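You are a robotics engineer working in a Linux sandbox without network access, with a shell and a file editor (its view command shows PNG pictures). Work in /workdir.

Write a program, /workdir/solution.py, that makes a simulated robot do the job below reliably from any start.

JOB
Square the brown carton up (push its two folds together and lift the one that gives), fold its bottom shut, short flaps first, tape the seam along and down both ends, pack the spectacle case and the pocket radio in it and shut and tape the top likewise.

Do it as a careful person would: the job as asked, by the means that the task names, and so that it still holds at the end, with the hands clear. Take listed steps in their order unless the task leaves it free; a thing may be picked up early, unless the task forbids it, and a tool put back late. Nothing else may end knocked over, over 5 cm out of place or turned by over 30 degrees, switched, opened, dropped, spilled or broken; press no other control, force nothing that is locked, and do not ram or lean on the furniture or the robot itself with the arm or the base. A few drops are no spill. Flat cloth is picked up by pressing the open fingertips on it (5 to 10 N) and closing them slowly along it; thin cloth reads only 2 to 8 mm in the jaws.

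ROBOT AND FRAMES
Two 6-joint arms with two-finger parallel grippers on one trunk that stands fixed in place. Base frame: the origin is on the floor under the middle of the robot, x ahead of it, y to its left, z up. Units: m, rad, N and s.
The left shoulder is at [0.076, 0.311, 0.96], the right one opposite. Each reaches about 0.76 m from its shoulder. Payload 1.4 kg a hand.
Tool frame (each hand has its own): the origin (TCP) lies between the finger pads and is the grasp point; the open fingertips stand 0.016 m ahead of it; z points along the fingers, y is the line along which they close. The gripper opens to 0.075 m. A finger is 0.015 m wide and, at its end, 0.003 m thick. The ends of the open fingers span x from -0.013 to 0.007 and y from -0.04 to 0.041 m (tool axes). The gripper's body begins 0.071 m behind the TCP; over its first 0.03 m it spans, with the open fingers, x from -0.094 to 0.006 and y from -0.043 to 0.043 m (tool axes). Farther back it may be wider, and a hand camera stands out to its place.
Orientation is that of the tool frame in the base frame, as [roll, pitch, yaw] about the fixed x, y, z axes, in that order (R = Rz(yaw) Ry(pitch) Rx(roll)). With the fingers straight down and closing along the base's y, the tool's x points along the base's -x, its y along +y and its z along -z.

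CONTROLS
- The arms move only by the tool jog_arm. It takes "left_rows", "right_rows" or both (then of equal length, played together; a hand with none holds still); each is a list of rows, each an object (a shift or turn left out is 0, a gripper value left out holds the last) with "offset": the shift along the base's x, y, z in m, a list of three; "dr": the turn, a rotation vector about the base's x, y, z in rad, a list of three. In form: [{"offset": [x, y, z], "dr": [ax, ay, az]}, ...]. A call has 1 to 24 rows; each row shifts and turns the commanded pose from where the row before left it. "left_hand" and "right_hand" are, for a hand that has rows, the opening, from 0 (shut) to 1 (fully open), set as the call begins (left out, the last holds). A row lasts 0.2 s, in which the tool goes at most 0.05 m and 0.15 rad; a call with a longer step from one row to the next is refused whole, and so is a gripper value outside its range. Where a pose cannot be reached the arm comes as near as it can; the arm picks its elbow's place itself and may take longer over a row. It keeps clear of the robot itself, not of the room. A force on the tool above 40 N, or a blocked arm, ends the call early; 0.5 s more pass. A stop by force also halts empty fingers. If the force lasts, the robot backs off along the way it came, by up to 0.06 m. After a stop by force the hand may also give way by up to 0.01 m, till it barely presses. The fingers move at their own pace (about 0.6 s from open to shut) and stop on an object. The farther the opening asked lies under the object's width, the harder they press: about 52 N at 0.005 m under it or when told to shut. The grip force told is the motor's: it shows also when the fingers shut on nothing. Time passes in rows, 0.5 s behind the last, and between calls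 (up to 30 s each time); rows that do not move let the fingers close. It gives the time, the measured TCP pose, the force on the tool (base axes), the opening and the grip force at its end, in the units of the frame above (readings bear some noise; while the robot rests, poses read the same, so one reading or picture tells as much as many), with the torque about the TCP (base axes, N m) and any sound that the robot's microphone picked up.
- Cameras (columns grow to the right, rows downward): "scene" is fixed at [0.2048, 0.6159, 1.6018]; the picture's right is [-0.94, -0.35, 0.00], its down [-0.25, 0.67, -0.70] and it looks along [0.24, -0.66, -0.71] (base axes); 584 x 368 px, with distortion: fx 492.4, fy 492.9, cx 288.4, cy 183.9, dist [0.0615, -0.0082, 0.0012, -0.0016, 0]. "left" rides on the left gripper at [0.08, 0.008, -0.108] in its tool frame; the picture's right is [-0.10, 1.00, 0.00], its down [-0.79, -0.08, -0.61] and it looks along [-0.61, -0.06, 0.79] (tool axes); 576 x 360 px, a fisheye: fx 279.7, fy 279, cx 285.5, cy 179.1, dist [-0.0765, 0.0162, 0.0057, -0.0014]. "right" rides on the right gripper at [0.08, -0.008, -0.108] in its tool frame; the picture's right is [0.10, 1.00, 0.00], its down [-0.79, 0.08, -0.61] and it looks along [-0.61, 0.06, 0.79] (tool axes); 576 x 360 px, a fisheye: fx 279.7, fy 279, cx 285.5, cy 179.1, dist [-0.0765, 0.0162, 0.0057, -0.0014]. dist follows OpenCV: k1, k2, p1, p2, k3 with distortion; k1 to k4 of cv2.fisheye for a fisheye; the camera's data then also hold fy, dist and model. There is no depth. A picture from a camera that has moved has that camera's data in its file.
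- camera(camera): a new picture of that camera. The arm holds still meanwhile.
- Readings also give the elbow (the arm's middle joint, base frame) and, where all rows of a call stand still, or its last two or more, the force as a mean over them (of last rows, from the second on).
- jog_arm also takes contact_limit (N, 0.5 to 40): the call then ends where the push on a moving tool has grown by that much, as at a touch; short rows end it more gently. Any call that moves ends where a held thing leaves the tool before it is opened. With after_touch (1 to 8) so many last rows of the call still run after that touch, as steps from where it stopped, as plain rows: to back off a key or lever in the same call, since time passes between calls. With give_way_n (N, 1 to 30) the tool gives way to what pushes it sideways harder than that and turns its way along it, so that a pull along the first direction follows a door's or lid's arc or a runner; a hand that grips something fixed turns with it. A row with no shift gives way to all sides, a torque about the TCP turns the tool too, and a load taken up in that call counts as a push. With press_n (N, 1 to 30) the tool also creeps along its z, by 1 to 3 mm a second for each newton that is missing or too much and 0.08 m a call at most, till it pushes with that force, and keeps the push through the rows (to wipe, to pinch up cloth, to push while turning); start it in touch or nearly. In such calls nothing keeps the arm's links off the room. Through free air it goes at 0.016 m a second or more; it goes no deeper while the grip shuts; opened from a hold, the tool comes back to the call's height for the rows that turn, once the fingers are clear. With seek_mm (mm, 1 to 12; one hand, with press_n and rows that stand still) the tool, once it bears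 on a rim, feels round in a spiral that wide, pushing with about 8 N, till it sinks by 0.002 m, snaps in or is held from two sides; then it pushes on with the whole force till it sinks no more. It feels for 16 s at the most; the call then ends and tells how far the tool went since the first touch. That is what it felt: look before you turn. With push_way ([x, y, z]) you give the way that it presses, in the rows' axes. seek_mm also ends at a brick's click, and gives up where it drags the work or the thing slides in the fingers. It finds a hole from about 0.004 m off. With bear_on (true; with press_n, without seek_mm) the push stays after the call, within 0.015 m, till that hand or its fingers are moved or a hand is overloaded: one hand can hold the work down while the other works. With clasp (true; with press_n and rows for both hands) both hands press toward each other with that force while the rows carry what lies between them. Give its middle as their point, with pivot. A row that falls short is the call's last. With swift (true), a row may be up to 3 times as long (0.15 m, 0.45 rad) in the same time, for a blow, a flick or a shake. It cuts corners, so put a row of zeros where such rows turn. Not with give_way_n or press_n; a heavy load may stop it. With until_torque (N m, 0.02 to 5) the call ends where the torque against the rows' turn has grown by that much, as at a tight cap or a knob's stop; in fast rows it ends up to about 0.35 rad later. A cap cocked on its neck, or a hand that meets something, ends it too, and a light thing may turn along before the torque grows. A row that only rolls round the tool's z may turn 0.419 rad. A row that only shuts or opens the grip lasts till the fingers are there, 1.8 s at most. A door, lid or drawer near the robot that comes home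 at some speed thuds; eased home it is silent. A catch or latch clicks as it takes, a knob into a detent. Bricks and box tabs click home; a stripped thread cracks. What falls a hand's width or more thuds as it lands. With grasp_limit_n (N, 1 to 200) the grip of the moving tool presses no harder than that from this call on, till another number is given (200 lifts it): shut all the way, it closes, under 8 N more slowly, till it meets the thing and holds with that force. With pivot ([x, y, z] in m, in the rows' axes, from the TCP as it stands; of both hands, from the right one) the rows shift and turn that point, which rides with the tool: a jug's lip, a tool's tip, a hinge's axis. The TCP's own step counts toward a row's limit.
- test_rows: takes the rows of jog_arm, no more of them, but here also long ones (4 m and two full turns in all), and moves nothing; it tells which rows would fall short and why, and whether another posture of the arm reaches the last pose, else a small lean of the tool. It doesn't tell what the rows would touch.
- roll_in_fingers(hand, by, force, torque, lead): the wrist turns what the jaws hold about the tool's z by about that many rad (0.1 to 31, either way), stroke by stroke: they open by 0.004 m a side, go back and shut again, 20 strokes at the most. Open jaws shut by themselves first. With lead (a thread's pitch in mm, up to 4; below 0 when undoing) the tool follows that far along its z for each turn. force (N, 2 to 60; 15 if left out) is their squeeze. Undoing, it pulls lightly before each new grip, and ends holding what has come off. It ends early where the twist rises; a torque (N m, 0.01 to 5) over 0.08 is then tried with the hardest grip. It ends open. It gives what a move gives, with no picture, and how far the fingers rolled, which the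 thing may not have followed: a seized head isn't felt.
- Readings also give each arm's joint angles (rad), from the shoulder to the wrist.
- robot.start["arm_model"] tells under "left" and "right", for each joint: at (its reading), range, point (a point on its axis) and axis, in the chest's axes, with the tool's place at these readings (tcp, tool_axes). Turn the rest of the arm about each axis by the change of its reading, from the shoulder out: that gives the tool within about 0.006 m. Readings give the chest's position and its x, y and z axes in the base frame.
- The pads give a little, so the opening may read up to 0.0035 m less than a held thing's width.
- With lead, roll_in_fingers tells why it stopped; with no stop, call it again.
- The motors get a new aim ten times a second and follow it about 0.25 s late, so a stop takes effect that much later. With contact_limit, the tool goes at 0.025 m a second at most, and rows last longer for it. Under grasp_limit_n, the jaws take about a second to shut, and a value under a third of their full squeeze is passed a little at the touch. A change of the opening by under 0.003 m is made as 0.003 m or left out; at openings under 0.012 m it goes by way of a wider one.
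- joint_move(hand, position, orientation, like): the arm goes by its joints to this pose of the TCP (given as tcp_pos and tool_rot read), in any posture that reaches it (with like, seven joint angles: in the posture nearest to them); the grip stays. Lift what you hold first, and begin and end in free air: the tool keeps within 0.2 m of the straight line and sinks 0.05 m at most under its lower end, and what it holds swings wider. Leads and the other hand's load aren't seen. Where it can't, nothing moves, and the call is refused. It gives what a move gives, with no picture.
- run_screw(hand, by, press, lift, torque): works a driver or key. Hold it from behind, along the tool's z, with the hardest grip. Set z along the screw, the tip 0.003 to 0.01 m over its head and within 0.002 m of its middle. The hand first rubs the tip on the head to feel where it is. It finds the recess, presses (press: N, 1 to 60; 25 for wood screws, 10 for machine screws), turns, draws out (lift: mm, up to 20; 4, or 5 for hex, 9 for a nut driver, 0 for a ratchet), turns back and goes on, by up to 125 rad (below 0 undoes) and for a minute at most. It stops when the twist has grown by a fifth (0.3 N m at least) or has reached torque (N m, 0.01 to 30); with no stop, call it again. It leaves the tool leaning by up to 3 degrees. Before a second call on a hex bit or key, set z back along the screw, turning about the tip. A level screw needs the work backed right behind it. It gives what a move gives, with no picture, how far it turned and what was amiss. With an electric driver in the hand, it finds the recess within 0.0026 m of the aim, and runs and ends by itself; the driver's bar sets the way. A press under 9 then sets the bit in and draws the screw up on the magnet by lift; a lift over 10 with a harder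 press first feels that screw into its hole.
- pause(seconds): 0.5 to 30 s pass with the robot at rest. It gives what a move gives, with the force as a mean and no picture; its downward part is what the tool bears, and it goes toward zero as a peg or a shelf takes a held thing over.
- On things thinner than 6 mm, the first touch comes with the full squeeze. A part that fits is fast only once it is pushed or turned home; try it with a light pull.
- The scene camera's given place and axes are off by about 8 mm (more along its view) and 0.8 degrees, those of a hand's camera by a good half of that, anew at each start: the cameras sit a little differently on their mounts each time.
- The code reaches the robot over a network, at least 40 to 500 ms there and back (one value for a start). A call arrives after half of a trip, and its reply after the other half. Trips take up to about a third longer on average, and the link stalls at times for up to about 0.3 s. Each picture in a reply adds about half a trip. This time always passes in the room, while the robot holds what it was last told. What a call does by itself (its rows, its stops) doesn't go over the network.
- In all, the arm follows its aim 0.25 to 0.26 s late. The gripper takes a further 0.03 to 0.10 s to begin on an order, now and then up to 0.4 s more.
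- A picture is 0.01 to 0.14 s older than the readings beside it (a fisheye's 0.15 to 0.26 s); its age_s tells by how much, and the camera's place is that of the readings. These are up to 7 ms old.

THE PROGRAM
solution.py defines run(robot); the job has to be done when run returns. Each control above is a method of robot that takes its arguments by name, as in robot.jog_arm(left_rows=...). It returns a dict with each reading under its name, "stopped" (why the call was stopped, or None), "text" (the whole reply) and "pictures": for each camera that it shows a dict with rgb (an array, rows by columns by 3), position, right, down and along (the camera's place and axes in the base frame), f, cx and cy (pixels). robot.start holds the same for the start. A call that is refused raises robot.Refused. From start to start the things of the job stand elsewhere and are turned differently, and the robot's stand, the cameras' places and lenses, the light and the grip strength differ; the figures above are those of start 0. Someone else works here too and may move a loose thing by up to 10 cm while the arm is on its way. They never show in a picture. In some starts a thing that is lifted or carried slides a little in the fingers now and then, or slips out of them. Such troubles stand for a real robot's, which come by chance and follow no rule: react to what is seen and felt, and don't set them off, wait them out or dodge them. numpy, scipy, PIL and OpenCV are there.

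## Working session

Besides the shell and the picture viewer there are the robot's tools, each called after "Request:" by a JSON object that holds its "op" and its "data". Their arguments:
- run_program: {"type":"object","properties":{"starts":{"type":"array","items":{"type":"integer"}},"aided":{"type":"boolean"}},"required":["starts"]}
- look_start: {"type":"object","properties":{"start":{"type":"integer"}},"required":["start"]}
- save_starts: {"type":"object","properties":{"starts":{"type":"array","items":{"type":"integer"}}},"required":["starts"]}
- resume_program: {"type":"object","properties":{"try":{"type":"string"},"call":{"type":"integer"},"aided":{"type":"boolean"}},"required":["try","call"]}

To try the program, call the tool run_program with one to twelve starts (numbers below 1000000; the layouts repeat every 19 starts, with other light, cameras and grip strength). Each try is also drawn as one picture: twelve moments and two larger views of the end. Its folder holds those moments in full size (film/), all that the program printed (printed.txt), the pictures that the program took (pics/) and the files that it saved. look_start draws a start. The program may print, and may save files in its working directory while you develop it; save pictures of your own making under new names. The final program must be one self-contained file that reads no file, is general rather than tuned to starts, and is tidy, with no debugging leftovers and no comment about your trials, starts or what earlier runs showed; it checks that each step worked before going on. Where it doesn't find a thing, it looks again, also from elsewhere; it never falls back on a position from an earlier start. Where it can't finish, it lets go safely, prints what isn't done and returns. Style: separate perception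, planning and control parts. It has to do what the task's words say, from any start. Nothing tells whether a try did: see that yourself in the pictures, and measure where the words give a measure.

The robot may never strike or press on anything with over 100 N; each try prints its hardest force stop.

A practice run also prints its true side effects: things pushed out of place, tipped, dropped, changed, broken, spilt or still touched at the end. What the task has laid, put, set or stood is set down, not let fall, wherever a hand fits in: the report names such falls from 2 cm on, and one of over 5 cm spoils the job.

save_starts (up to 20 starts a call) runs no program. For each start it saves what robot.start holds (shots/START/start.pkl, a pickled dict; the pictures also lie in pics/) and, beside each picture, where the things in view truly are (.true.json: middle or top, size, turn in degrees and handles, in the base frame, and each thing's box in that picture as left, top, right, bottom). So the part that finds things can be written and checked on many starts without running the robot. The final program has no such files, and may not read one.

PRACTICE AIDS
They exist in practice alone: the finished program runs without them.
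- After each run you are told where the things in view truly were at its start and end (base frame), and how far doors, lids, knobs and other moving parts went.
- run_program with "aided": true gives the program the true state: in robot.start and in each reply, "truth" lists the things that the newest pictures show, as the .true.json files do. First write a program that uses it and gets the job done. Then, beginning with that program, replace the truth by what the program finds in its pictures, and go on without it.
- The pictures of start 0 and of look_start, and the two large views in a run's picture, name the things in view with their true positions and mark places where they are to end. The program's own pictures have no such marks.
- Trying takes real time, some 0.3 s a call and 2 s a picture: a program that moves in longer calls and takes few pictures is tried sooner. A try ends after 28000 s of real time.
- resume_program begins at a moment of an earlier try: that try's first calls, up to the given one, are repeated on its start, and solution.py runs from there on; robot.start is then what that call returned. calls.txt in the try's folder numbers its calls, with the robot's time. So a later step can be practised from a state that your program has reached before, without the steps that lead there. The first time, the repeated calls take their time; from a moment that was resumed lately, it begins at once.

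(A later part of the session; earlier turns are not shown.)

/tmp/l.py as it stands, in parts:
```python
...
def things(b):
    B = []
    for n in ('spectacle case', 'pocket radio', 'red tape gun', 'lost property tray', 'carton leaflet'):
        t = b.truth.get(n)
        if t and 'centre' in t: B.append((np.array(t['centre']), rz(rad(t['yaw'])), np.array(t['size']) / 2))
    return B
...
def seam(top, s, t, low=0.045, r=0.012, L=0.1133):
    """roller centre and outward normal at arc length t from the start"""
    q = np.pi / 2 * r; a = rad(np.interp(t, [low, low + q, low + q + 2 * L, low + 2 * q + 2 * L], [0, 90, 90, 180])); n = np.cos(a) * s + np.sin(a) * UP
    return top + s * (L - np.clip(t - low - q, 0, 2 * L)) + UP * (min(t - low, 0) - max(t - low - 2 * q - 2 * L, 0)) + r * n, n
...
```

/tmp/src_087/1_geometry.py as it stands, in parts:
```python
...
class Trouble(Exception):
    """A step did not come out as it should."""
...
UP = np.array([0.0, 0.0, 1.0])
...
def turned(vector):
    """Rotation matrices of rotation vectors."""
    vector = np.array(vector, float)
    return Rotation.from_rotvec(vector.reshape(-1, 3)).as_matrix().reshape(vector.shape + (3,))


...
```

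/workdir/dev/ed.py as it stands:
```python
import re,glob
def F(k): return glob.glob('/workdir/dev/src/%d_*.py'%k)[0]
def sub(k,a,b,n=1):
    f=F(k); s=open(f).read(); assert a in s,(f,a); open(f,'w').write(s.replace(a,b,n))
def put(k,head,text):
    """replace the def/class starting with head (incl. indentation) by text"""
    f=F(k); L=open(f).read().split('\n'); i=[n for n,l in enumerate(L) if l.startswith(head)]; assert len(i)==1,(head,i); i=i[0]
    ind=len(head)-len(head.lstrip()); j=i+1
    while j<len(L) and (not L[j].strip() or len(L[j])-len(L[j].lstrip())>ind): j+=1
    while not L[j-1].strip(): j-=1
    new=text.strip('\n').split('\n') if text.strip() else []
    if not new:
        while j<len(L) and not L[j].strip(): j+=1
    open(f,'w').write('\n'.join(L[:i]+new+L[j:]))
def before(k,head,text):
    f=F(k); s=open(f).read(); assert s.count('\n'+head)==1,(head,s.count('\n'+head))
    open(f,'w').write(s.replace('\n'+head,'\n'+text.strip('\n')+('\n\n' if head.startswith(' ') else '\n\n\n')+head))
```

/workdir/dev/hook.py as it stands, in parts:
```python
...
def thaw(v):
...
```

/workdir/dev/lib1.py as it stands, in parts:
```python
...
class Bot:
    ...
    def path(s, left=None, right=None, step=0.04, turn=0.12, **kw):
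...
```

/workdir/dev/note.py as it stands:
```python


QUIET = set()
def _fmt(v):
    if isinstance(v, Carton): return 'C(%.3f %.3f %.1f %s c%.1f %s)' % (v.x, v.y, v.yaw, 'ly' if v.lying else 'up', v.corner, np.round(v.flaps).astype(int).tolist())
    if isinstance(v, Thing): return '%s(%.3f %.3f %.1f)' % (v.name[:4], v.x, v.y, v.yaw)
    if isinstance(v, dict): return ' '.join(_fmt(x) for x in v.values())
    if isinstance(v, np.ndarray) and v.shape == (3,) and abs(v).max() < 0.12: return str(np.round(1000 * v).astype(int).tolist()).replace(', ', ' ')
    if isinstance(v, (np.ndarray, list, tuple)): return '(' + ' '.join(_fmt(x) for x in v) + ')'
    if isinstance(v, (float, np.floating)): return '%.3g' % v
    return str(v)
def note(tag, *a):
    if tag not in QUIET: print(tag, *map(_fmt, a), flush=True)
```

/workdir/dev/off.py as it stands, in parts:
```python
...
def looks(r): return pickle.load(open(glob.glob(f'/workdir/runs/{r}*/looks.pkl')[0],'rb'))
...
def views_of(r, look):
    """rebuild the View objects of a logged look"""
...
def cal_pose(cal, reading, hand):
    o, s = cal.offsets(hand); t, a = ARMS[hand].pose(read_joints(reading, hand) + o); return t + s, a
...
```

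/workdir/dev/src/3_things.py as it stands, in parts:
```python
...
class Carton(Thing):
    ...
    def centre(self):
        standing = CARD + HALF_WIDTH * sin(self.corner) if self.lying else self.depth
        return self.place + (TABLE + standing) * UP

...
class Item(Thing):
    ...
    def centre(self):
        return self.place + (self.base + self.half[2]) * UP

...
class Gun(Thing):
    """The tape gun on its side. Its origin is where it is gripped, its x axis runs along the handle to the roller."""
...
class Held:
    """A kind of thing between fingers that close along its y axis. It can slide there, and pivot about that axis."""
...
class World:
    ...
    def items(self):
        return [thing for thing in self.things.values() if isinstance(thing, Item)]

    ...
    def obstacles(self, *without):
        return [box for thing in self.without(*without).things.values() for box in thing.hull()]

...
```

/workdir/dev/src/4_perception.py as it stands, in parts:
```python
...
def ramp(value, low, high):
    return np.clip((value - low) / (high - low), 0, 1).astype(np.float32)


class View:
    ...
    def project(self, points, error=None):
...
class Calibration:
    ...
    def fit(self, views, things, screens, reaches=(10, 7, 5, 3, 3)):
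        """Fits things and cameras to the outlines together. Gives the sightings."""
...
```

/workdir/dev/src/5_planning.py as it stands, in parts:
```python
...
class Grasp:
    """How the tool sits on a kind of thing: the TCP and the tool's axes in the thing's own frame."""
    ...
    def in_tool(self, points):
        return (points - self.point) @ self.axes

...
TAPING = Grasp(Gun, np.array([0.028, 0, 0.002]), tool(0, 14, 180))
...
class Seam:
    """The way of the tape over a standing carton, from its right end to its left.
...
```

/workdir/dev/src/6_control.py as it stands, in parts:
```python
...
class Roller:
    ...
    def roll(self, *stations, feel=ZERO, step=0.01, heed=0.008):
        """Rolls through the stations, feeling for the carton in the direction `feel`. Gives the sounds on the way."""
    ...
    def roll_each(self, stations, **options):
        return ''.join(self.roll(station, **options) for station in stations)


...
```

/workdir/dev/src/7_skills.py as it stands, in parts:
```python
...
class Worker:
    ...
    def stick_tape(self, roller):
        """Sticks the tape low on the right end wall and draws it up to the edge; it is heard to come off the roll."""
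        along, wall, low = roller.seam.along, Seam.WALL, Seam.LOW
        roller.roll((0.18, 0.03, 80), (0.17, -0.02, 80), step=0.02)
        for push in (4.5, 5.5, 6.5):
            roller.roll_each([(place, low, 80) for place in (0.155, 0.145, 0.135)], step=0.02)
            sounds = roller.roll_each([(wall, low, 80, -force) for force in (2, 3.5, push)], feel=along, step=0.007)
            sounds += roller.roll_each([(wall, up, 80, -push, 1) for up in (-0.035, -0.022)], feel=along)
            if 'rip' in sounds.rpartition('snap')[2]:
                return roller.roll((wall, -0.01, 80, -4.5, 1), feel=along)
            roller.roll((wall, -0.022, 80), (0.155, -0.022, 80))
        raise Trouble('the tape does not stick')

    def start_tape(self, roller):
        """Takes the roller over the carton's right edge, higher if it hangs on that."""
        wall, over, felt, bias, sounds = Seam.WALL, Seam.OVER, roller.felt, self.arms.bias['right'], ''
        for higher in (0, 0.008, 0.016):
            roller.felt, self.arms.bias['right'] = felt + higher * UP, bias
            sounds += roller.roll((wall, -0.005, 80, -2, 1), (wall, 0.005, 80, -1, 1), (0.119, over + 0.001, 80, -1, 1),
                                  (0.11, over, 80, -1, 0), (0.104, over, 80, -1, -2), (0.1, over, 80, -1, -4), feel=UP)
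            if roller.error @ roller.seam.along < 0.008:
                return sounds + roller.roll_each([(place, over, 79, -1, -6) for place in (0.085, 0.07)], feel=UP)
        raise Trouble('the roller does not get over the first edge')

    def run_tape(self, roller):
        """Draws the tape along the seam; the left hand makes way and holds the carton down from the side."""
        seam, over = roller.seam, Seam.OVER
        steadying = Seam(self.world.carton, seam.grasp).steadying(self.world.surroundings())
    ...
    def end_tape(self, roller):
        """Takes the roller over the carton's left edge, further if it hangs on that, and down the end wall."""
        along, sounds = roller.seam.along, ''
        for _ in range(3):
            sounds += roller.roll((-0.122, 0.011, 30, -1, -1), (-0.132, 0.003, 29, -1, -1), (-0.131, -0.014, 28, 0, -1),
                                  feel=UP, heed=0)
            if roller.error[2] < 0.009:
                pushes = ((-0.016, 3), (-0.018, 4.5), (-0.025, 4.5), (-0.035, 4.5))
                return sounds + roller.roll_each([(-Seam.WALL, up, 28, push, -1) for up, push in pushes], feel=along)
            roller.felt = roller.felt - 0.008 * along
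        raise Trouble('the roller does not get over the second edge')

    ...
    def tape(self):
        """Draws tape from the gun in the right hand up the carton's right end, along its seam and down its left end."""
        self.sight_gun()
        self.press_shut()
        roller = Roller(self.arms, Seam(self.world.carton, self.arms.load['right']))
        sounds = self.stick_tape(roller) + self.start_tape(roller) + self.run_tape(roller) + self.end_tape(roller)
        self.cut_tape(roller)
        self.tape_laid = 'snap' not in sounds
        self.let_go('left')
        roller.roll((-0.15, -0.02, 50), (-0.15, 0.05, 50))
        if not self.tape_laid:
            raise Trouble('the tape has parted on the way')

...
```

```bash
cd /workdir; grep survey runs/095_start64/detail.txt | cut -c1-60; sed -n '/STEP taping the top/,/STEP putting the tape/p' runs/095_start64/detail.txt | cut -c1-130 | head -64
```

```text
survey (0.988 0.851 0.417 0.951) C(0.470 -0.256 -89.1 ly c1.
survey (0.982 0.837 0.428 0.962) C(0.470 -0.255 -89.2 ly c1.
survey (0.987 0.842 0.487 0.959) C(0.470 -0.255 -89.2 ly c1.
STEP taping the top
#615 t=983 taping the top
place taping_place 0.513 (0.503 -0.0891 -38.2) 0.402
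  #620 look ok 0.68/4.7 0.75/4.7 tape(0.439 -0.597 39.8) ERR -1 -4 z0.764 y0.8 t0 
gap 0.0219
  #637 look ok 0.61/7.9 0.53/5.8 C(0.498 -0.085 -38.1 up c90.2 [92, 84, 62, 44]) ERR -3 3 z0.782 y0.3 t90 c=90 b:-/90/-/- t:100/87
pressing [-4 4 -3]
roll (0.17 -0.02 80) [5 1 6] [0 0 0] (1 -1 -0) (2 -0 -3) 
roll (0.155 -0.045 80) [1 0 0] [0 0 0] [0 0 0] (1 0 -4) 
roll (0.145 -0.045 80) [4 0 2] [0 0 0] [0 0 0] (2 0 -3) 
roll (0.135 -0.045 80) [1 2 0] [0 0 0] [0 0 0] (2 1 -4) 
roll (0.125 -0.045 80 -2) [4 0 1] [4 0 0] (0 -0 -1) (3 1 -5) 
roll (0.125 -0.045 80 -3.5) [-2 0 4] [3 0 0] [0 0 0] (4 -1 -4) 
roll (0.125 -0.045 80 -4.5) [-1 0 3] [2 0 0] [0 0 0] (5 -0 -3) rip
roll (0.125 -0.035 80 -4.5 1) [0 0 -5] [2 0 0] [0 0 0] (5 0 -5) 
roll (0.125 -0.022 80 -4.5 1) [0 0 -2] [2 0 0] [0 0 0] (4 -1 -5) rip
roll (0.125 -0.01 80 -4.5 1) [-45 12 9] [-6 0 0] (1 5 5) (1 1 -2) rip
#652 TROUBLE ['seal', 'tape', 'stick_tape', 'roll']
  #661 look ok 0.64/4.6,0.53/4.6 0.36/7.3,0.35/6.0 C(0.497 -0.086 -37.4 up c90.2 [90, 90, 93, 90]) ERR -3 2 z0.782 y0.6 t90 c=90 b
place taping_place 0.513 (0.503 -0.0891 -38.2) 0.157
  #671 look ok 0.62/7.9 0.50/5.5 C(0.499 -0.087 -37.4 up c90.2 [90, 90, 96, 91]) ERR -1 2 z0.782 y0.5 t90 c=90 b:-/90/-/- t:100/90
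pressing [-22 3 -5]
roll (0.17 -0.02 80) [5 0 6] [0 0 0] (1 -1 -0) (3 2 -3) 
roll (0.155 -0.045 80) [1 1 1] [0 0 0] [0 0 0] (1 0 -4) 
roll (0.145 -0.045 80) [1 1 -1] [0 0 0] [0 0 0] (4 3 -5) 
roll (0.135 -0.045 80) [1 -1 0] [0 0 0] [0 0 0] (1 1 -4) 
roll (0.125 -0.045 80 -2) [-6 1 -1] [-6 0 0] (0 1 0) (3 1 -4) 
roll (0.125 -0.045 80 -3.5) [-2 0 2] [-7 0 0] (-0 -0 -1) (6 1 -5) rip
roll (0.125 -0.045 80 -4.5) [-1 0 1] [-9 0 0] (0 -0 -1) (5 -0 -4) 
roll (0.125 -0.035 80 -4.5 1) [0 2 0] [-8 0 0] [0 0 0] (8 3 -5) 
roll (0.125 -0.022 80 -4.5 1) [0 2 0] [-8 0 0] [0 0 0] (4 -0 -5) rip
roll (0.125 -0.01 80 -4.5 1) [-39 11 14] [-16 0 0] (1 4 4) (2 1 -1) rip
roll (0.1 0.012 80 -1 -4) [-10 -10 -9] [-16 0 -8] (-2 -1 -1) (4 2 -0) rip
roll (0.085 0.012 79 -1 -6) [2 1 -2] [-16 0 -10] (0 -2 -1) (1 2 0) 
roll (0.07 0.012 79 -1 -6) [7 2 0] [-16 0 -10] (0 -2 -0) (1 2 1) rip
steadying 0.443 (-0.0239 0.0386 -50.9 57.1 63.4)
roll (0.06 0.012 70 -1 -7) [-3 1 -1] [-16 0 -11] (0 1 0) (1 1 2) rip
roll (0.045 0.012 61 -1 -7) [-1 0 0] [-16 0 -11] [0 0 0] (1 1 2) rip
roll (0.03 0.012 52 -1 -7) [-2 0 0] [-16 0 -12] [0 0 0] (2 1 2) rip
roll (0.005 0.012 45 -1 -7) [-3 1 0] [-16 0 -12] (1 1 -0) (0 -1 2) rip
roll (-0.02 0.012 40 -1 -7) [-1 1 0] [-16 0 -12] [0 0 0] (0 -1 1) rip
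roll (-0.045 0.012 37 -1 -7) [-3 0 0] [-16 0 -12] [0 0 0] (1 0 1) rip
roll (-0.07 0.012 35 -1 -7) [0 0 0] [-16 0 -11] [0 0 0] (1 -0 0) rip
roll (-0.088 0.012 33 -1 -5) [0 1 0] [-16 0 -11] [0 0 0] (2 -3 -2) 
roll (-0.11 0.012 30 -1 -2) [-2 2 0] [-16 0 -11] (-0 1 1) (1 -2 -3) rip
roll (-0.131 -0.014 28 0 -1) [5 -1 10] [-16 0 -11] (1 -1 -1) (1 -1 -4) 
roll (-0.131 -0.014 28 0 -1) [3 1 10] [-24 0 -11] [0 0 0] (1 -4 -1) 
roll (-0.131 -0.014 28 0 -1) [0 -2 9] [-32 0 -11] [0 0 0] (1 -2 -2) 
#706 TROUBLE ['seal', 'tape', 'end_tape']
  #714 look ok 0.87/4.4,0.84/4.4 C(0.494 -0.083 -37.6 up c90.2 [90, 90, 87, 82]) ERR -6 6 z0.782 y0.4 t90 c=90 b:90/-/-/- t:100/-/
place taping_place 0.513 (0.503 -0.0891 -38.2) 0.0764
attitude left 2.32 (0 0 -0.559) 1.37
attitude right 1.58 (0.359 -2.16 -1.1) 1.4
  #730 look ok 0.84/3.6 C(0.495 -0.088 -37.5 up c90.2 [90, 90, 89, 88]) ERR -5 1 z0.782 y0.4 t90 c=90 b:-/-/-/90 t:100/-/90/90
clasp 0 0.111 [3 -1 6] [0 0 -1]
clasp 0 0.111 [3 0 4] [2 -1 -1]
clasp 1 0.112 [-4 -1 -4] [-2 1 -1]
clasp 1 0.111 [-3 -1 -3] [-2 1 -1]
  #741 look ok 0.84/3.7,0.85/3.6 C(0.499 -0.089 -37.2 up c90.2 [90, 90, 90, 90]) ERR -5 -1 z0.782 y0.6 t90 c=90 b:-/90/-/90 t:100/
  #747 look ok 0.77/4.8 0.77/4.8 tape(0.428 -0.604 41.3) ERR -4 -7 z0.764 y1.3 t0 
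gap 0.0219
  #769 look NO 0.71/10.3 0.53/18.2 C(0.499 -0.089 -37.2 up c90.2 [90, 90, 90, 90]) ERR -5 -1 z0.782 y0.6 t90 c=90 b:-/-/-/- t:100/
  #774 look ok 0.88/4.6 C(0.499 -0.089 -37.3 up c90.2 [90, 90, 92, 90]) ERR -5 -0 z0.782 y0.4 t90 c=90 b:-/-/-/- t:100/90/90/90
  #779 look ok 0.70/7.8 0.57/5.9 C(0.492 -0.083 -37.4 up c90.2 [90, 90, 86, 89]) ERR -12 5 z0.782 y0.4 t90 c=90 b:-/-/-/- t:100/90
```

View /workdir/runs/095_start64/film.png

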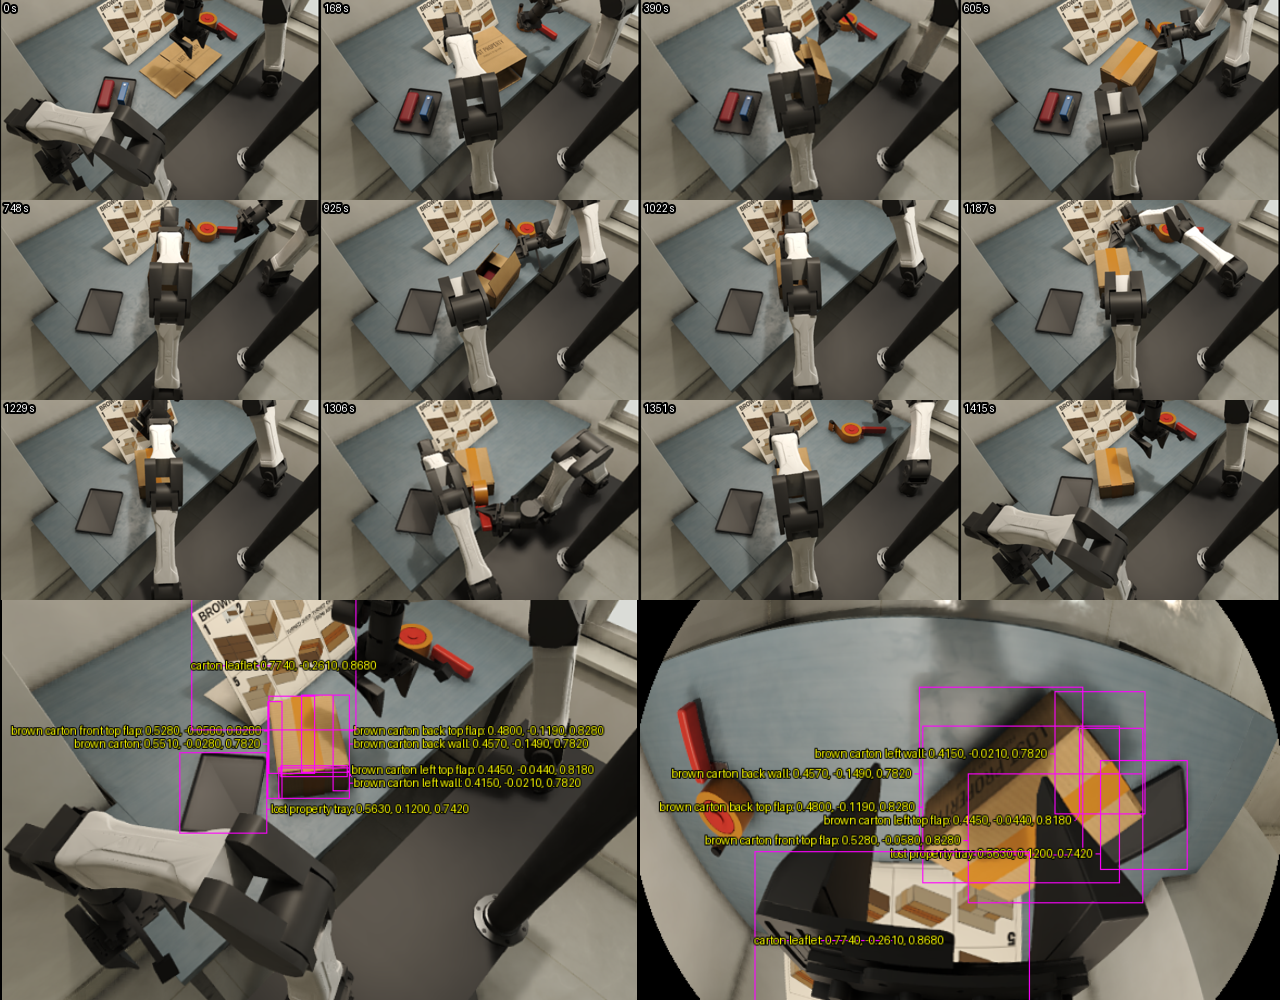

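```bash
cd /workdir; python - <<'E'
import glob,re
for f in sorted(glob.glob('/workdir/runs/0[789][0-9]_start*/detail.txt')):
    L=[l for l in open(f) if l.startswith('roll')]
    out=[]
    for i,l in enumerate(L):
        g=lambda l:re.findall(r'\[(-?\d+) (-?\d+) (-?\d+)\]',l)
        if l.startswith('roll (0.125 -0.01 80'): out.append('\n   w%s fa%s'%(g(l)[0][0],g(l)[1][0]))
        if l.startswith('roll (0.1 0.012'): out.append('top a%s z%s'%(g(l)[0][0],g(l)[0][2]))
        if l.startswith('roll (0.03 0.012'): out.append('fz%s'%g(l)[1][2])
        if l.startswith('roll (-0.131'): out.append('END a%s z%s'%(g(l)[0][0],g(l)[0][2]))
        if l.startswith('roll (-0.125 -0.025') : out.append('wall fa%s z%s'%(g(l)[1][0],g(l)[0][2]))
    if out and f>'/workdir/runs/081': print(f[14:25],*out,end='\n')
E
```

```text
082_start19 
   w0 fa0 top a-13 z-4 fz-2 END a4 z1 wall fa3 z2 
   w0 fa4 top a-14 z-8 fz-5 END a2 z-3 wall fa10 z2
082_start23 
   w0 fa4 top a-12 z-3 fz1 END a4 z-1 wall fa19 z-1 
   w0 fa-2 top a-13 z-2 fz-2 END a1 z0 wall fa5 z0
082_start24 
   w0 fa4 top a-15 z-5 fz-2 END a2 z-3 wall fa18 z0 
   w0 fa2 top a-8 z-2 fz-1 END a1 z-4 wall fa8 z0
082_start25 
   w0 fa6 top a-9 z0 fz3 END a1 z-1 wall fa6 z3 
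   w0 fa3 top a-7 z-3 fz0 END a1 z-4 wall fa7 z3
085_start27 
   w0 fa4 top a-10 z-4 fz-2 END a1 z-4 wall fa13 z0 
   w0 fa3 top a-13 z-7 fz-5 END a4 z-3 wall fa17 z0
085_start30 
   w0 fa-3 top a-8 z1 fz1 END a3 z-2 wall fa9 z-1 
   w0 fa6 top a-12 z-6 fz-4 END a4 z-1 wall fa15 z2
085_start31 
   w0 fa6 top a-12 z-4 fz-1 END a2 z-1 wall fa19 z0 
   w0 fa4 top a-11 z-6 fz-3 END a4 z-3 wall fa12 z2
085_start32 
   w0 fa-1 top a-12 z-4 fz-2 END a2 z-1 wall fa13 z0 
   w2 fa-6 top a-6 z2 fz-1 END a4 z-1 wall fa2 z2
087_start33 
   w0 fa8 top a-19 z-9 fz-3 END a2 z0 wall fa17 z-1 
   w-3 fa1 top a-15 z-8 fz-4 END a5 z-4 wall fa8 z3
087_start34 
   w0 fa13 top a-22 z-10 fz-1 END a3 z1 wall fa28 z-2
087_start36 
   w-2 fa1 top a-12 z-7 fz-4 END a7 z-3 wall fa23 z2 
   w0 fa0 top a-10 z-3 fz-2 END a4 z-3 wall fa9 z2
087_start37 
   w0 fa2 top a-11 z-2 fz0 END a3 z-1 wall fa10 z-1 
   w0 fa1 top a-14 z-5 fz-3 END a5 z-3 wall fa12 z1
087_start45 
   w0 fa0 top a-13 z-3 fz-1 END a2 z-1 wall fa7 z1 
   w0 fa1 top a22 z-5 fz-25 END a16 z23 END a10 z30 END a7 z28
087_start48 
   w0 fa3 top a-14 z-5 fz-3 END a0 z-1 wall fa12 z0
095_start20 
   w0 fa0 top a-14 z-3 fz-3 END a2 z-1 wall fa11 z2 
   w0 fa-2 top a-11 z-4 fz-4 END a3 z-4 wall fa1 z1
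095_start21 
   w-7 fa-5 top a-12 z-10 fz-9 END a3 z-7 wall fa19 z-1 
   w-1 fa-1 top a-11 z-7 fz-5 END a2 z-6 wall fa8 z1
095_start22 
   w-31 fa-18 top a-12 z-9 fz-10 END a5 z-2 wall fa2 z-3 
   w0 fa1 top a-10 z-7 fz-5 END a3 z-5 wall fa10 z2
095_start28 
   w0 fa-2 top a-11 z-3 fz-3 END a1 z-1 wall fa6 z2 
   w0 fa1 top a-11 z-3 fz-2 END a2 z-3 wall fa2 z0
095_start35 
   w0 fa0 top a-16 z-6 fz-4 END a0 z0 wall fa5 z2 
   w-11 fa-4 top a-12 z-9 fz-6 END a6 z-7 wall fa15 z0
095_start64 
   w-10 fa-12 top a-15 z-11 fz-12 END a8 z-5 wall fa12 z2 
   w-45 fa-6 
   w-39 fa-16 top a-10 z-9 fz-12 END a5 z10 END a3 z10 END a0 z9 
   w-15 fa-2 top a-8 z-9 fz-10 END a4 z-3 wall fa15 z1
```

```bash
cd /workdir; grep -ho "load [0-9.]* \[[-0-9 ]*\]" runs/08[257]_start*/printed.txt | tr '\n' ';'; echo; sed -n '/^class Held/,/^class /p' dev/src/3_things.py; diff <(cat /tmp/src_087/3_things.py /tmp/src_087/4_perception.py) <(cat dev/src/3_things.py dev/src/4_perception.py) | head -40; sed -n '/^def sample/,/^def likeness/p' dev/src/4_perception.py
```

```text
load 0.598 [-12 1 3];load 0.53 [-16 -1 -4];load 0.624 [-7 -3 4];load 0.66 [-11 -1 2];load 0.685 [-9 -2 2];load 0.696 [-1 -2 4];load 0.571 [-9 -1 -1];load 0.575 [-11 -3 1];load 0.613 [-10 -1 3];load 0.534 [-10 -1 1];load 0.57 [-7 -1 0];load 0.577 [-5 -1 1];load 0.736 [-8 0 2];load 0.704 [-12 -1 3];load 0.627 [-4 -1 5];load 0.676 [-11 0 -1];load 0.572 [-10 -5 -2];load 0.706 [-13 -3 -1];load 0.652 [-11 -4 1];load 0.767 [-13 1 7];load 0.76 [-8 -1 5];load 0.76 [-7 -1 2];load 0.72 [-7 -2 6];load 0.727 [-5 -4 0];load 0.473 [-4 -4 -2];load 0.657 [-6 -3 -2];load 0.523 [4 4 -1];load 0.732 [-2 0 5];
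class Held:
    """A kind of thing between fingers that close along its y axis. It can slide there, and pivot about that axis."""
    colour, leeway = 'bright', (0.015, 0.004, 0.008, 1.5, 10.0, 1.5)

    def __init__(self, kind, centre, axes):
        self.kind, self.centre, self.axes, self.rounding = kind, centre, axes, kind.rounding

    def varied(self, by):
        return Held(self.kind, self.centre + self.axes @ by[:3], self.axes @ turned(np.radians(by[3:])))

    def parts(self):
        return placed(self.kind.own_parts(), self.centre, self.axes)


class World:
196,197c196,197
<         top = lattice(np.linspace(-0.88, 0.88, 9), (-0.6, 0, 0.6), 2) * self.half
<         return [(top + (self.base - 0.4 * self.rounding) * UP, self.colour)]
---
>         layers = [lattice(np.linspace(-0.88, 0.88, 9), (-0.6, 0, 0.6), level) * self.half for level in (2, 0.8)]
>         return [(layer + (self.base - 0.4 * self.rounding) * UP, self.colour) for layer in layers]
255c255
<     name, colour, rounding, width = 'tape gun', 'bright', 0.001, 0.022
---
>     name, colour, rounding, width = 'tape gun', 'warm', 0.001, 0.022
298c298
<     leeway = (0.015, 0.004, 0.008, 1.5, 10.0, 1.5)
---
>     colour, leeway = 'bright', (0.015, 0.004, 0.008, 1.5, 10.0, 1.5)
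301,302c301
<         self.kind, self.centre, self.axes = kind, centre, axes
<         self.colour, self.rounding = kind.colour, kind.rounding
---
>         self.kind, self.centre, self.axes, self.rounding = kind, centre, axes, kind.rounding
373c372,373
<                         'bright': np.maximum(ramp(warmth, 0.5, 1.0), is_red), 'dark': grey * ramp(light, -0.1, -0.4)}
---
>                         'warm': np.maximum(ramp(warmth, 0.25, 0.6), is_red), 'dark': grey * ramp(light, -0.1, -0.4),
>                         'bright': np.maximum(ramp(warmth, 0.4, 0.85), is_red)}
518,519c518,522
< def likeness(views, probes, poses):
<     """For rows of x, y and yaw: how well the probes show their colours, from -0.5 to 1, summed over the views."""
---
> def likeness(views, probes, poses, screens=()):
>     """For rows of x, y and yaw: how well the probes show their colours, from -0.5 to 1, summed over the views.
> 
>     A view does not count against a place that the screens hide from it.
>     """
525c528,529
<             total = total + (1.5 * view.shade(colour, pixels) - 0.5 * view.shade('clear', pixels)).sum(-1)
---
>             shown = (1.5 * view.shade(colour, pixels) - 0.5 * view.shade('clear', pixels)).sum(-1)
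>             total = total + np.where(view.hits(world.mean(1), screens, 1), np.maximum(shown, 0), shown)
529c533
< def search(views, thing, spread):
def sample(image, pixels):
    pixels = np.asarray(pixels, np.float32)
    flat = np.zeros((-(-pixels.size // 2048) * 1024, 2), np.float32)
    flat[:pixels.size // 2] = pixels.reshape(-1, 2)
    if not len(flat):
        return np.zeros(pixels.shape[:-1] + image.shape[2:])
    values = cv2.remap(image, flat.reshape(-1, 1024, 2), None, cv2.INTER_LINEAR).reshape(len(flat), -1)
    return values[:pixels.size // 2].reshape(pixels.shape[:-1] + image.shape[2:])


def core_of(thing):
    """The boxes that give the thing's shape when they are padded by its rounding."""
    return [Box(box.centre, box.axes, box.half - thing.rounding) for box in thing.parts()]


def edge_marks(boxes):
    """Points along the boxes' edges, as the number of the box, the place in it (-1 to 1) and the edge's axis."""
    marks = []
    for number, box in enumerate(boxes):
        for axis in range(3):
            count = int(box.half[axis] / 0.004)
            for a, b in ((-1, -1), (-1, 1), (1, -1), (1, 1)):
                marks += [(number, *np.roll([(2 * i + 1) / count - 1, a, b], axis), axis) for i in range(count)]
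    marks = np.array(marks)
    return marks[:, 0].astype(int), marks[:, 1:4], marks[:, 4].astype(int)


def mark_points(boxes, numbers, places):
    centres, axes, halves = (np.array(part)[numbers] for part in zip(*boxes))
    return centres + np.einsum('nij,nj->ni', axes, halves * places)


Match = namedtuple('Match', 'marks normals pixels sought')


def match_outline(view, thing, marks, screens, reach):
    """Seeks the thing's outline within `reach` pixels of where the model puts it; the boxes `screens` may hide it."""
    boxes, (numbers, places, edges) = core_of(thing), marks
    points = mark_points(boxes, numbers, places)
    ways = np.array([box.axes for box in boxes])[numbers, :, edges]
    aside = unit(np.cross(ways, points - view.place)) * norm(points - view.place)[:, None] / view.lens['f']
    aside *= np.where(view.hits(points + 0.3 * aside, boxes), -1, 1)[:, None]
    hit = view.hits(points + np.array([0.3, 2.5, 6, -2.0])[:, None, None] * aside, boxes)
    core, points = view.project(points), points + thing.rounding * unit(aside)
    pixels = view.project(points)
    chosen = np.flatnonzero(~hit[:3].any(0) & hit[3] & (view.shade('seen', pixels) > 0.5))
    chosen = chosen[~view.hits(points[chosen] + 3 * aside[chosen], screens, 0.98)]
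    points, pixels, aside = points[chosen], pixels[chosen], aside[chosen]
    normals = unit(view.project(points + 0.001 * ways[chosen]) - pixels) @ np.array([[0, 1.0], [-1, 0]])
    normals *= np.sign(((view.project(points + aside) - pixels) * normals).sum(-1))[:, None]
    steps = np.arange(-reach - 3, reach + 4)
    profile = view.shade(thing.colour, pixels[:, None] + steps[:, None] * normals[:, None])
    windows = np.lib.stride_tricks.sliding_window_view(profile, 7, axis=1)
    fall = windows @ np.array([1, 1, 1, 0, -1, -1, -1]) / 3
    best = np.argmax(fall - 0.25 * np.abs(steps[3:-3]) / reach, axis=1)
    window, fall = windows[np.arange(len(best)), best], fall[np.arange(len(best)), best]
    drops = np.maximum(-np.diff(window), 0) + 1e-6
    offset = best - reach + drops @ np.arange(-2.5, 3) / drops.sum(-1)
    found = pixels + offset[:, None] * normals
    beyond = found + 4 * normals
    clear = view.shade('clear', beyond) > 0.5
    good = (fall > 0.45) & clear
    return Match(chosen[good], normals[good], (found - pixels + core[chosen])[good], clear.sum())


def mount_shift(hand, views):
    """How far the hand's camera sits off its nominal place, in the tool frame, told by where it sees the open tips."""
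    place, axes = camera_mount(hand)
    view, dark = views[0], np.min([view.colours['dark'] for view in views], 0)
    wedge = np.array([(0.002, 0.001, 0.016), (0.002, 0.003, 0.016), (-0.012, 0.004, 0.016), (0.004, 0.001, -0.01),
                      (-0.036, 0.001, -0.01), (-0.036, 0.01, -0.01), (0.004, 0.01, -0.01)])

    def pixels(points, shift=ZERO):
        return view.project(view.place + (points - place - shift) @ axes @ view.read_axes.T)

    slopes, offsets = [np.eye(3) / 0.004], [ZERO]
    for side in (-1, 1):
        finger = (wedge + [0, OPEN / 2, 0]) * [1, side, 1]
        left, top = np.round(pixels(finger[0])).astype(int) - [16, 10]
        outline = cv2.convexHull(np.round((pixels(finger) - [left, top]) * 16).astype(np.int32))
        pattern = cv2.fillConvexPoly(np.zeros((36, 33), np.uint8), outline, 255, cv2.LINE_AA, 4).astype(np.float32)
        likeness = cv2.matchTemplate(dark[top - 24:top + 60, left - 26:left + 59], pattern, cv2.TM_CCOEFF_NORMED)
        _, best, _, found = cv2.minMaxLoc(likeness)
        if 0.8 < best < 0.995:
            slopes.append(np.array([pixels(finger[0], step) - pixels(finger[0]) for step in np.eye(3) / 1e3]).T * 1e3)
            offsets.append(np.subtract(found, [26, 24]))
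    return np.linalg.lstsq(np.vstack(slopes), np.concatenate(offsets), rcond=None)[0]


def likeness(views, probes, poses, screens=()):
```

```bash
cd /workdir; sed -n '/^class Calibration/,$p' dev/src/4_perception.py; cat > /tmp/loads.py <<'E'
exec(open('/workdir/dev/off.py').read())
import re
def data():
    out=[]
    for d in sorted(glob.glob('runs/08[257]_start*')+glob.glob('runs/09[5-9]_start*')+glob.glob('runs/1[0-9][0-9]_start*')):
        r=os.path.basename(d)
        if not os.path.exists(d+'/looks.pkl') or not os.path.exists(d+'/state_0.pkl'): continue
        LL=[l for l in looks(r) if l['name']=='load']
        used=re.findall(r'load ([0-9.]+) \[(-?\d+) (-?\d+) (-?\d+)\] [\(\[](\S+) (\S+) (\S+)[\)\]]',open(d+'/printed.txt').read())
        T=open(d+'/detail.txt').read().split('\npressing')[1:]
        pairs=[(l,np.array(u,float)) for l,u in zip(LL,used) if float(u[0])>0.5]
        for (l,u),t in zip(pairs,T):
            g=lambda key:[re.findall(r'\[(-?\d+) (-?\d+) (-?\d+)\]',x) for x in t.split('\n') if x.startswith(key)]
            a,z=g('roll (0.125 -0.022 80 -4.5'),g('roll (0.03 0.012')
            if a and z and abs(int(z[0][1][2]))<20: out.append((r,l,u,int(a[0][1][0]),int(z[0][1][2])))
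    return out
E
cat > /tmp/a.py <<'E'
exec(open('/tmp/loads.py').read())
D=data(); R={}
for r,L,u,fa,fz in D:
    V,cal=views_of(r,L); W=thaw(L['world']); load=thaw(L['load']); reading=L['views'][0]['reading']
    tcp,axes=cal_pose(cal,reading,'right'); C=W.carton
    used=Grasp(Gun,load.point+u[1:4]/1000, turned(-np.radians(u[4:]))@load.axes)
    def roller(g): return tcp+axes@g.in_tool(Gun.ROLLER)
    def rec(k,g,ag=0):
        d=1000*(roller(g)-roller(used))@C.axes; R.setdefault(k,[]).append((fa+d[0],d[1],fz+d[2],ag))
    rec('used',used,u[0]); rec('nominal',TAPING)
    for lo,hi in ((0.5,1.0),(0.4,0.85),(0.6,1.2)):
        for v in V: v.colours['bright']=np.maximum(ramp(v.colours['warmth'],lo,hi),v.colours['red'])
        for lee in (0.015,0.006):
            Held.leeway=(lee,0.004,0.008,1.5,10,1.5)
            held,ag,_,_=cal.fit(V,[load.held(tcp,axes)],W.obstacles(),(30,20,14,9,6,4,3))[0]
            rec((lo,lee),Grasp(Gun,(tcp-held.centre)@held.axes,held.axes.T@axes),ag)
print(len(D))
for k,v in R.items():
    v=np.array(v); print(k,'mean',v.mean(0).round(2),'std',v.std(0).round(2),'z range',v[:,2].min().round(),v[:,2].max().round(),'ag min',v[:,3].min().round(2))
E
python /tmp/a.py
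```

```text
class Calibration:
    """What the pictures have told of the errors of the readings.

    The state holds, for each arm, the offsets of its six joints and a shift, then the scene camera's shift and turn.
    """
    ARM_SPREAD = [0.01, 0.02, 0.025, 0.05, 0.03, 0.04, 0.004, 0.004, 0.004]
    SPREAD = np.array(2 * ARM_SPREAD + [0.01] * 3 + [0.012] * 3)
    WOBBLE = np.array([0.002] * 3 + [0.007] * 3)

    def __init__(self):
        self.state, self.covariance = np.zeros(24), np.diag(self.SPREAD ** 2)
        self.mount = {hand: ZERO for hand in HANDS}

    def offsets(self, hand):
        return np.split(self.state[9 * HANDS.index(hand):][:9], [6])

    def camera_errors(self, view, states):
        if view.name not in HANDS:
            return states[:, 18:]
        arm, own = ARMS[view.name], states[:, 9 * HANDS.index(view.name):]
        (tcp, axes), (true_tcp, true_axes) = arm.pose(view.joints), arm.pose(view.joints + own[:, :6])
        place = true_tcp + own[:, 6:9] + true_axes @ ((view.read_place - tcp) @ axes + self.mount[view.name])
        return np.hstack([place - view.read_place, turn_between(axes, true_axes)])

    def correct(self, view):
        view.error = self.camera_errors(view, self.state[None])[0]
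        return view

    def fit(self, views, things, screens, reaches=(10, 7, 5, 3, 3)):
        """Fits things and cameras to the outlines together. Gives the sightings."""
        spreads = [self.WOBBLE * (1 if view.name in HANDS else 0.1) for view in views] + [t.leeway for t in things]
        ends = np.cumsum([24] + [len(spread) for spread in spreads])
        slots = [slice(a, b) for a, b in zip(ends, ends[1:])]
        prior = np.diag(np.r_[np.zeros(24), np.concatenate(spreads) ** -2.0])
        prior[:24, :24] = np.linalg.inv(self.covariance)
        marks = [edge_marks(core_of(thing)) for thing in things]
        x = np.zeros(ends[-1])
        for view, slot in zip(views, slots):
            x[slot] = view.error - self.camera_errors(view, self.state[None])[0]
        for reach in reaches:
            fitted = [thing.varied(x[slot]) for thing, slot in zip(things, slots[len(views):])]
            slopes, misses, sizes, owners, sought = self.linearise(views, fitted, marks, screens, slots, x, reach)
            step = 0 * x
            for _ in range(4):
                weights = 1 / (1 + ((misses + slopes @ step) / (reach / 3)) ** 2) / sizes ** 2
                information = slopes.T @ (slopes * weights[:, None]) + prior
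                step = -np.linalg.solve(information, slopes.T @ (weights * misses) + prior @ x)
            x, misses = x + step, misses + slopes @ step
        covariance = np.linalg.inv(information)
        lesson, sightings = (self.state + x[:24], covariance[:24, :24]), []
        for number, (thing, slot) in enumerate(zip(things, slots[len(views):])):
            agreement = np.sum((owners == number) & (np.abs(misses) < 1.5 + 0.3 * sizes)) / (sought[number] + 4)
            doubt = np.sqrt(np.trace(covariance[slot, slot][:2, :2]))
            sightings.append(Sighting(thing.varied(x[slot]), agreement, doubt, lesson))
        return sightings

    def learn(self, sighting):
        """Keeps what a sighting tells of the errors, if the model and the pictures agree well."""
        if sighting.agreement > 0.7:
            self.state, covariance = sighting.lesson
            self.covariance = 0.97 * covariance + 0.03 * np.diag(self.SPREAD ** 2) / 4

    def linearise(self, views, things, marks, screens, slots, x, reach):
        """For all outline points that are found: the slopes of their misses, the misses, their scatter and owners."""
        rows, sought = [], np.zeros(len(things))
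        shapes = [[core_of(thing.varied(step * 1e-3)) for step in np.diag(thing.leeway)] for thing in things]
        for view, view_slot in zip(views, slots):
            errors = self.camera_errors(view, self.state + x[:24] + np.vstack([np.zeros(24), 1e-5 * np.eye(24)]))
            view.error = errors[0] + x[view_slot]
            for number, (thing, (numbers, places, _), slot) in enumerate(zip(things, marks, slots[len(views):])):
                others = screens + [box for other in things if other is not thing for box in other.hull()]
                match = match_outline(view, thing, marks[number], others, reach)
                sought[number] += match.sought

                def miss(boxes, error=0):
                    points = mark_points(boxes, numbers[match.marks], places[match.marks])
                    return ((view.project(points, view.error + error) - match.pixels) * match.normals).sum(-1)

                core = core_of(thing)
                here, slopes = miss(core), np.zeros((len(match.marks), len(x)))
                slopes[:, view_slot] = np.array([miss(core, step) - here for step in 1e-5 * np.eye(6)]).T / 1e-5
                slopes[:, :24] = slopes[:, view_slot] @ (errors[1:] - errors[0]).T / 1e-5
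                slopes[:, slot] = np.array([miss(boxes) - here for boxes in shapes[number]]).T * 1e3 / thing.leeway
                size = 2 * np.hypot(0.6, 0.001 * view.lens['f'] / norm(thing.centre - view.place))
                rows.append((slopes, here, 0 * here + size, 0 * here + number))
        return *(np.concatenate(part) for part in zip(*rows)), sought


38
used mean [ 1.66  0.   -3.45  0.65] std [4.3  0.   3.37 0.07] z range -12.0 3.0 ag min 0.52
nominal mean [-0.83 -1.61  5.09  0.  ] std [2.89 6.46 3.69 0.  ] z range -2.0 11.0 ag min 0.0
(0.5, 0.015) mean [ 1.98  0.15 -3.89  0.65] std [3.99 0.89 3.68 0.07] z range -13.0 3.0 ag min 0.53
(0.5, 0.006) mean [ 0.85  0.29 -1.82  0.65] std [3.87 0.86 3.48 0.07] z range -14.0 4.0 ag min 0.52
(0.4, 0.015) mean [ 0.98 -0.11 -2.77  0.65] std [3.86 0.73 3.88 0.07] z range -12.0 4.0 ag min 0.51
(0.4, 0.006) mean [ 0.33  0.   -0.94  0.66] std [3.86 1.07 3.65 0.07] z range -14.0 5.0 ag min 0.52
(0.6, 0.015) mean [ 2.69  0.34 -5.36  0.64] std [3.72 1.5  3.95 0.08] z range -17.0 0.0 ag min 0.52
(0.6, 0.006) mean [ 1.16  0.53 -2.7   0.64] std [3.75 1.19 3.36 0.07] z range -14.0 3.0 ag min 0.51
```

```bash
cd /workdir/dev; cat > /tmp/e.py <<'E'
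from ed import *
sub(7,"""                return roller.roll((wall, -0.01, 80, -4.5, 1), feel=along)
""","""                return
""")
sub(7,'"""Sticks the tape low on the right end wall and draws it up to the edge; it is heard to come off the roll."""','"""Sticks the tape low on the right end wall and draws it up, so that it is heard to come off the roll."""')
put(7,'    def start_tape','''
    def start_tape(self, roller):
        """Takes the roller over the carton's right edge, higher if it hangs on that."""
        wall, over, felt, bias, sounds = Seam.WALL, Seam.OVER, roller.felt, self.arms.bias['right'], ''
        stations = [(wall, -0.015, 80, -4.5, 1), (wall, -0.006, 80, -2, 1), (wall, 0.005, 80, -1, 1),
                    (0.119, over + 0.001, 80, -1, 1), (0.11, over, 80, -1, 0), (0.104, over, 80, -1, -2),
                    (0.1, over, 80, -1, -4)]
        for attempt in range(3):
            roller.felt, self.arms.bias['right'] = felt + 0.008 * attempt * UP, bias
            sounds += roller.roll(*stations[2 * bool(attempt):], feel=UP)
            if roller.error @ roller.seam.along < 0.008:
                return sounds + roller.roll_each([(place, over, 79, -1, -6) for place in (0.085, 0.07)], feel=UP)
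        raise Trouble('the roller does not get over the first edge')
''')
sub(7,"        sounds = self.stick_tape(roller) + self.start_tape(roller)","        self.stick_tape(roller)\n        sounds = self.start_tape(roller)")
sub(7,"if roller.error[2] < 0.009:","if roller.error[2] < 0.012:")
sub(3,"'bright', (0.015, 0.004","'bright', (0.01, 0.004")
E
PYTHONPATH=. python /tmp/e.py; cd ..; cat > /tmp/a.py <<'E'
exec(open('/workdir/dev/off.py').read())
rows=[]
for r in ('095_start64','095_start22'):
  for L in [l for l in looks(r) if l['name']=='pocket radio'][:2]:
    V,cal=views_of(r,L); th=thaw(L['world']).things['pocket radio']; row=[]
    for v in V:
        p=v.project(th.centre[None])[0]; x,y=int(p[0]),int(p[1]); b=(x-55,y-45,x+55,y+45)
        row+=[np.array(Image.fromarray(I).crop(b).resize((220,180),Image.NEAREST)) for I in (v.lens['rgb'],np.uint8(255*np.dstack([v.colours['blue']]*3)))]
    rows.append(np.hstack(row)); print(r,L['call'],L['by'],[v.tint.round(2) for v in V])
Image.fromarray(np.vstack(rows)).save('/tmp/v.png')
E
python /tmp/a.py; grep -h "look.*pock" runs/095*/detail.txt | cut -c1-75
```

```text
095_start64 41 ['check', 'make_room', 'persist'] [array([-0.02, -0.04,  4.93], dtype=float32), array([-0.03, -0.04,  4.9 ], dtype=float32), array([-0.06, -0.04,  4.86], dtype=float32)]
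095_start64 458 ['approach', 'take', 'pack'] [array([-0.02, -0.04,  4.93], dtype=float32), array([-0.03, -0.04,  4.9 ], dtype=float32), array([-0.06, -0.04,  4.86], dtype=float32)]
095_start22 32 ['check', 'make_room', 'persist'] [array([-0.16, -0.05,  4.72], dtype=float32), array([-0.17, -0.03,  4.59], dtype=float32), array([-0.26, -0.04,  4.55], dtype=float32)]
095_start22 451 ['approach', 'take', 'pack'] [array([-0.16, -0.05,  4.72], dtype=float32), array([-0.17, -0.03,  4.59], dtype=float32), array([-0.26, -0.04,  4.55], dtype=float32)]
  #31 look ok 0.90/6.2,0.00/70.7 pock(0.590 0.129 8.1) ERR 7 -2 z0.770 y-0.
  #464 look ok 0.86/6.8 pock(0.597 0.133 7.3) ERR 13 2 z0.770 y-0.7 t0 
  #489 look ok 0.70/7.8,0.72/7.8,0.43/7.8 0.70/7.8,0.72/7.8,0.38/7.6 pock(0
  #31 look ok 0.93/6.1,0.39/7.5 pock(0.591 0.209 -74.5) ERR 15 7 z0.770 y0.
  #447 look ok 0.94/5.7 pock(0.587 0.204 -74.8) ERR 11 2 z0.770 y-0.8 t0 
  #474 look ok 0.64/6.1,0.61/5.6,0.54/5.6 0.63/6.0,0.62/5.6,0.54/5.6 pock(0
  #32 look ok 0.78/7.0,0.00/70.7 pock(0.332 0.174 -83.6) ERR 7 1 z0.770 y-1
  #451 look NO 0.61/16.0 0.61/16.6,0.43/21.7 pock(0.332 0.174 -83.6) ERR 8 
  #456 look ok 0.67/7.7 0.67/7.7,0.48/9.6 pock(0.342 0.161 -85.0) ERR 18 -1
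  #462 look ok 0.64/8.8 0.64/8.7,0.45/14.0 pock(0.336 0.160 -84.4) ERR 12 -
  #488 look ok 0.84/5.5,0.86/5.5,0.39/5.8 pock(0.417 -0.173 -44.9) ERR 10 -
  #459 look ok 0.72/4.7 0.56/5.0,0.38/5.0 pock(0.462 0.287 34.2) ERR 10 4 z
  #485 look ok 0.77/5.7,0.80/5.9,0.27/6.4 pock(0.423 -0.178 -43.0) ERR 6 -7
  #29 look ok 0.79/7.6,0.72/7.6 pock(0.580 0.222 -80.1) ERR 17 5 z0.770 y0.
  #458 look ok 0.85/7.6 pock(0.575 0.217 -80.9) ERR 12 0 z0.770 y0.1 t0 
  #485 look ok 0.59/5.7,0.59/5.8,0.43/6.0 0.58/5.6,0.58/5.8,0.41/5.9 pock(0
  #41 look ok 0.67/6.3,0.08/14.3 0.67/6.3,0.67/6.3,0.46/9.1 pock(0.515 0.19
  #458 look ok 0.80/10.2 pock(0.516 0.179 -54.2) ERR 5 -3 z0.770 y0.8 t0 
  #483 look ok 0.80/5.5,0.83/5.5,0.49/5.9 pock(0.428 -0.164 -46.2) ERR 1 -2
```

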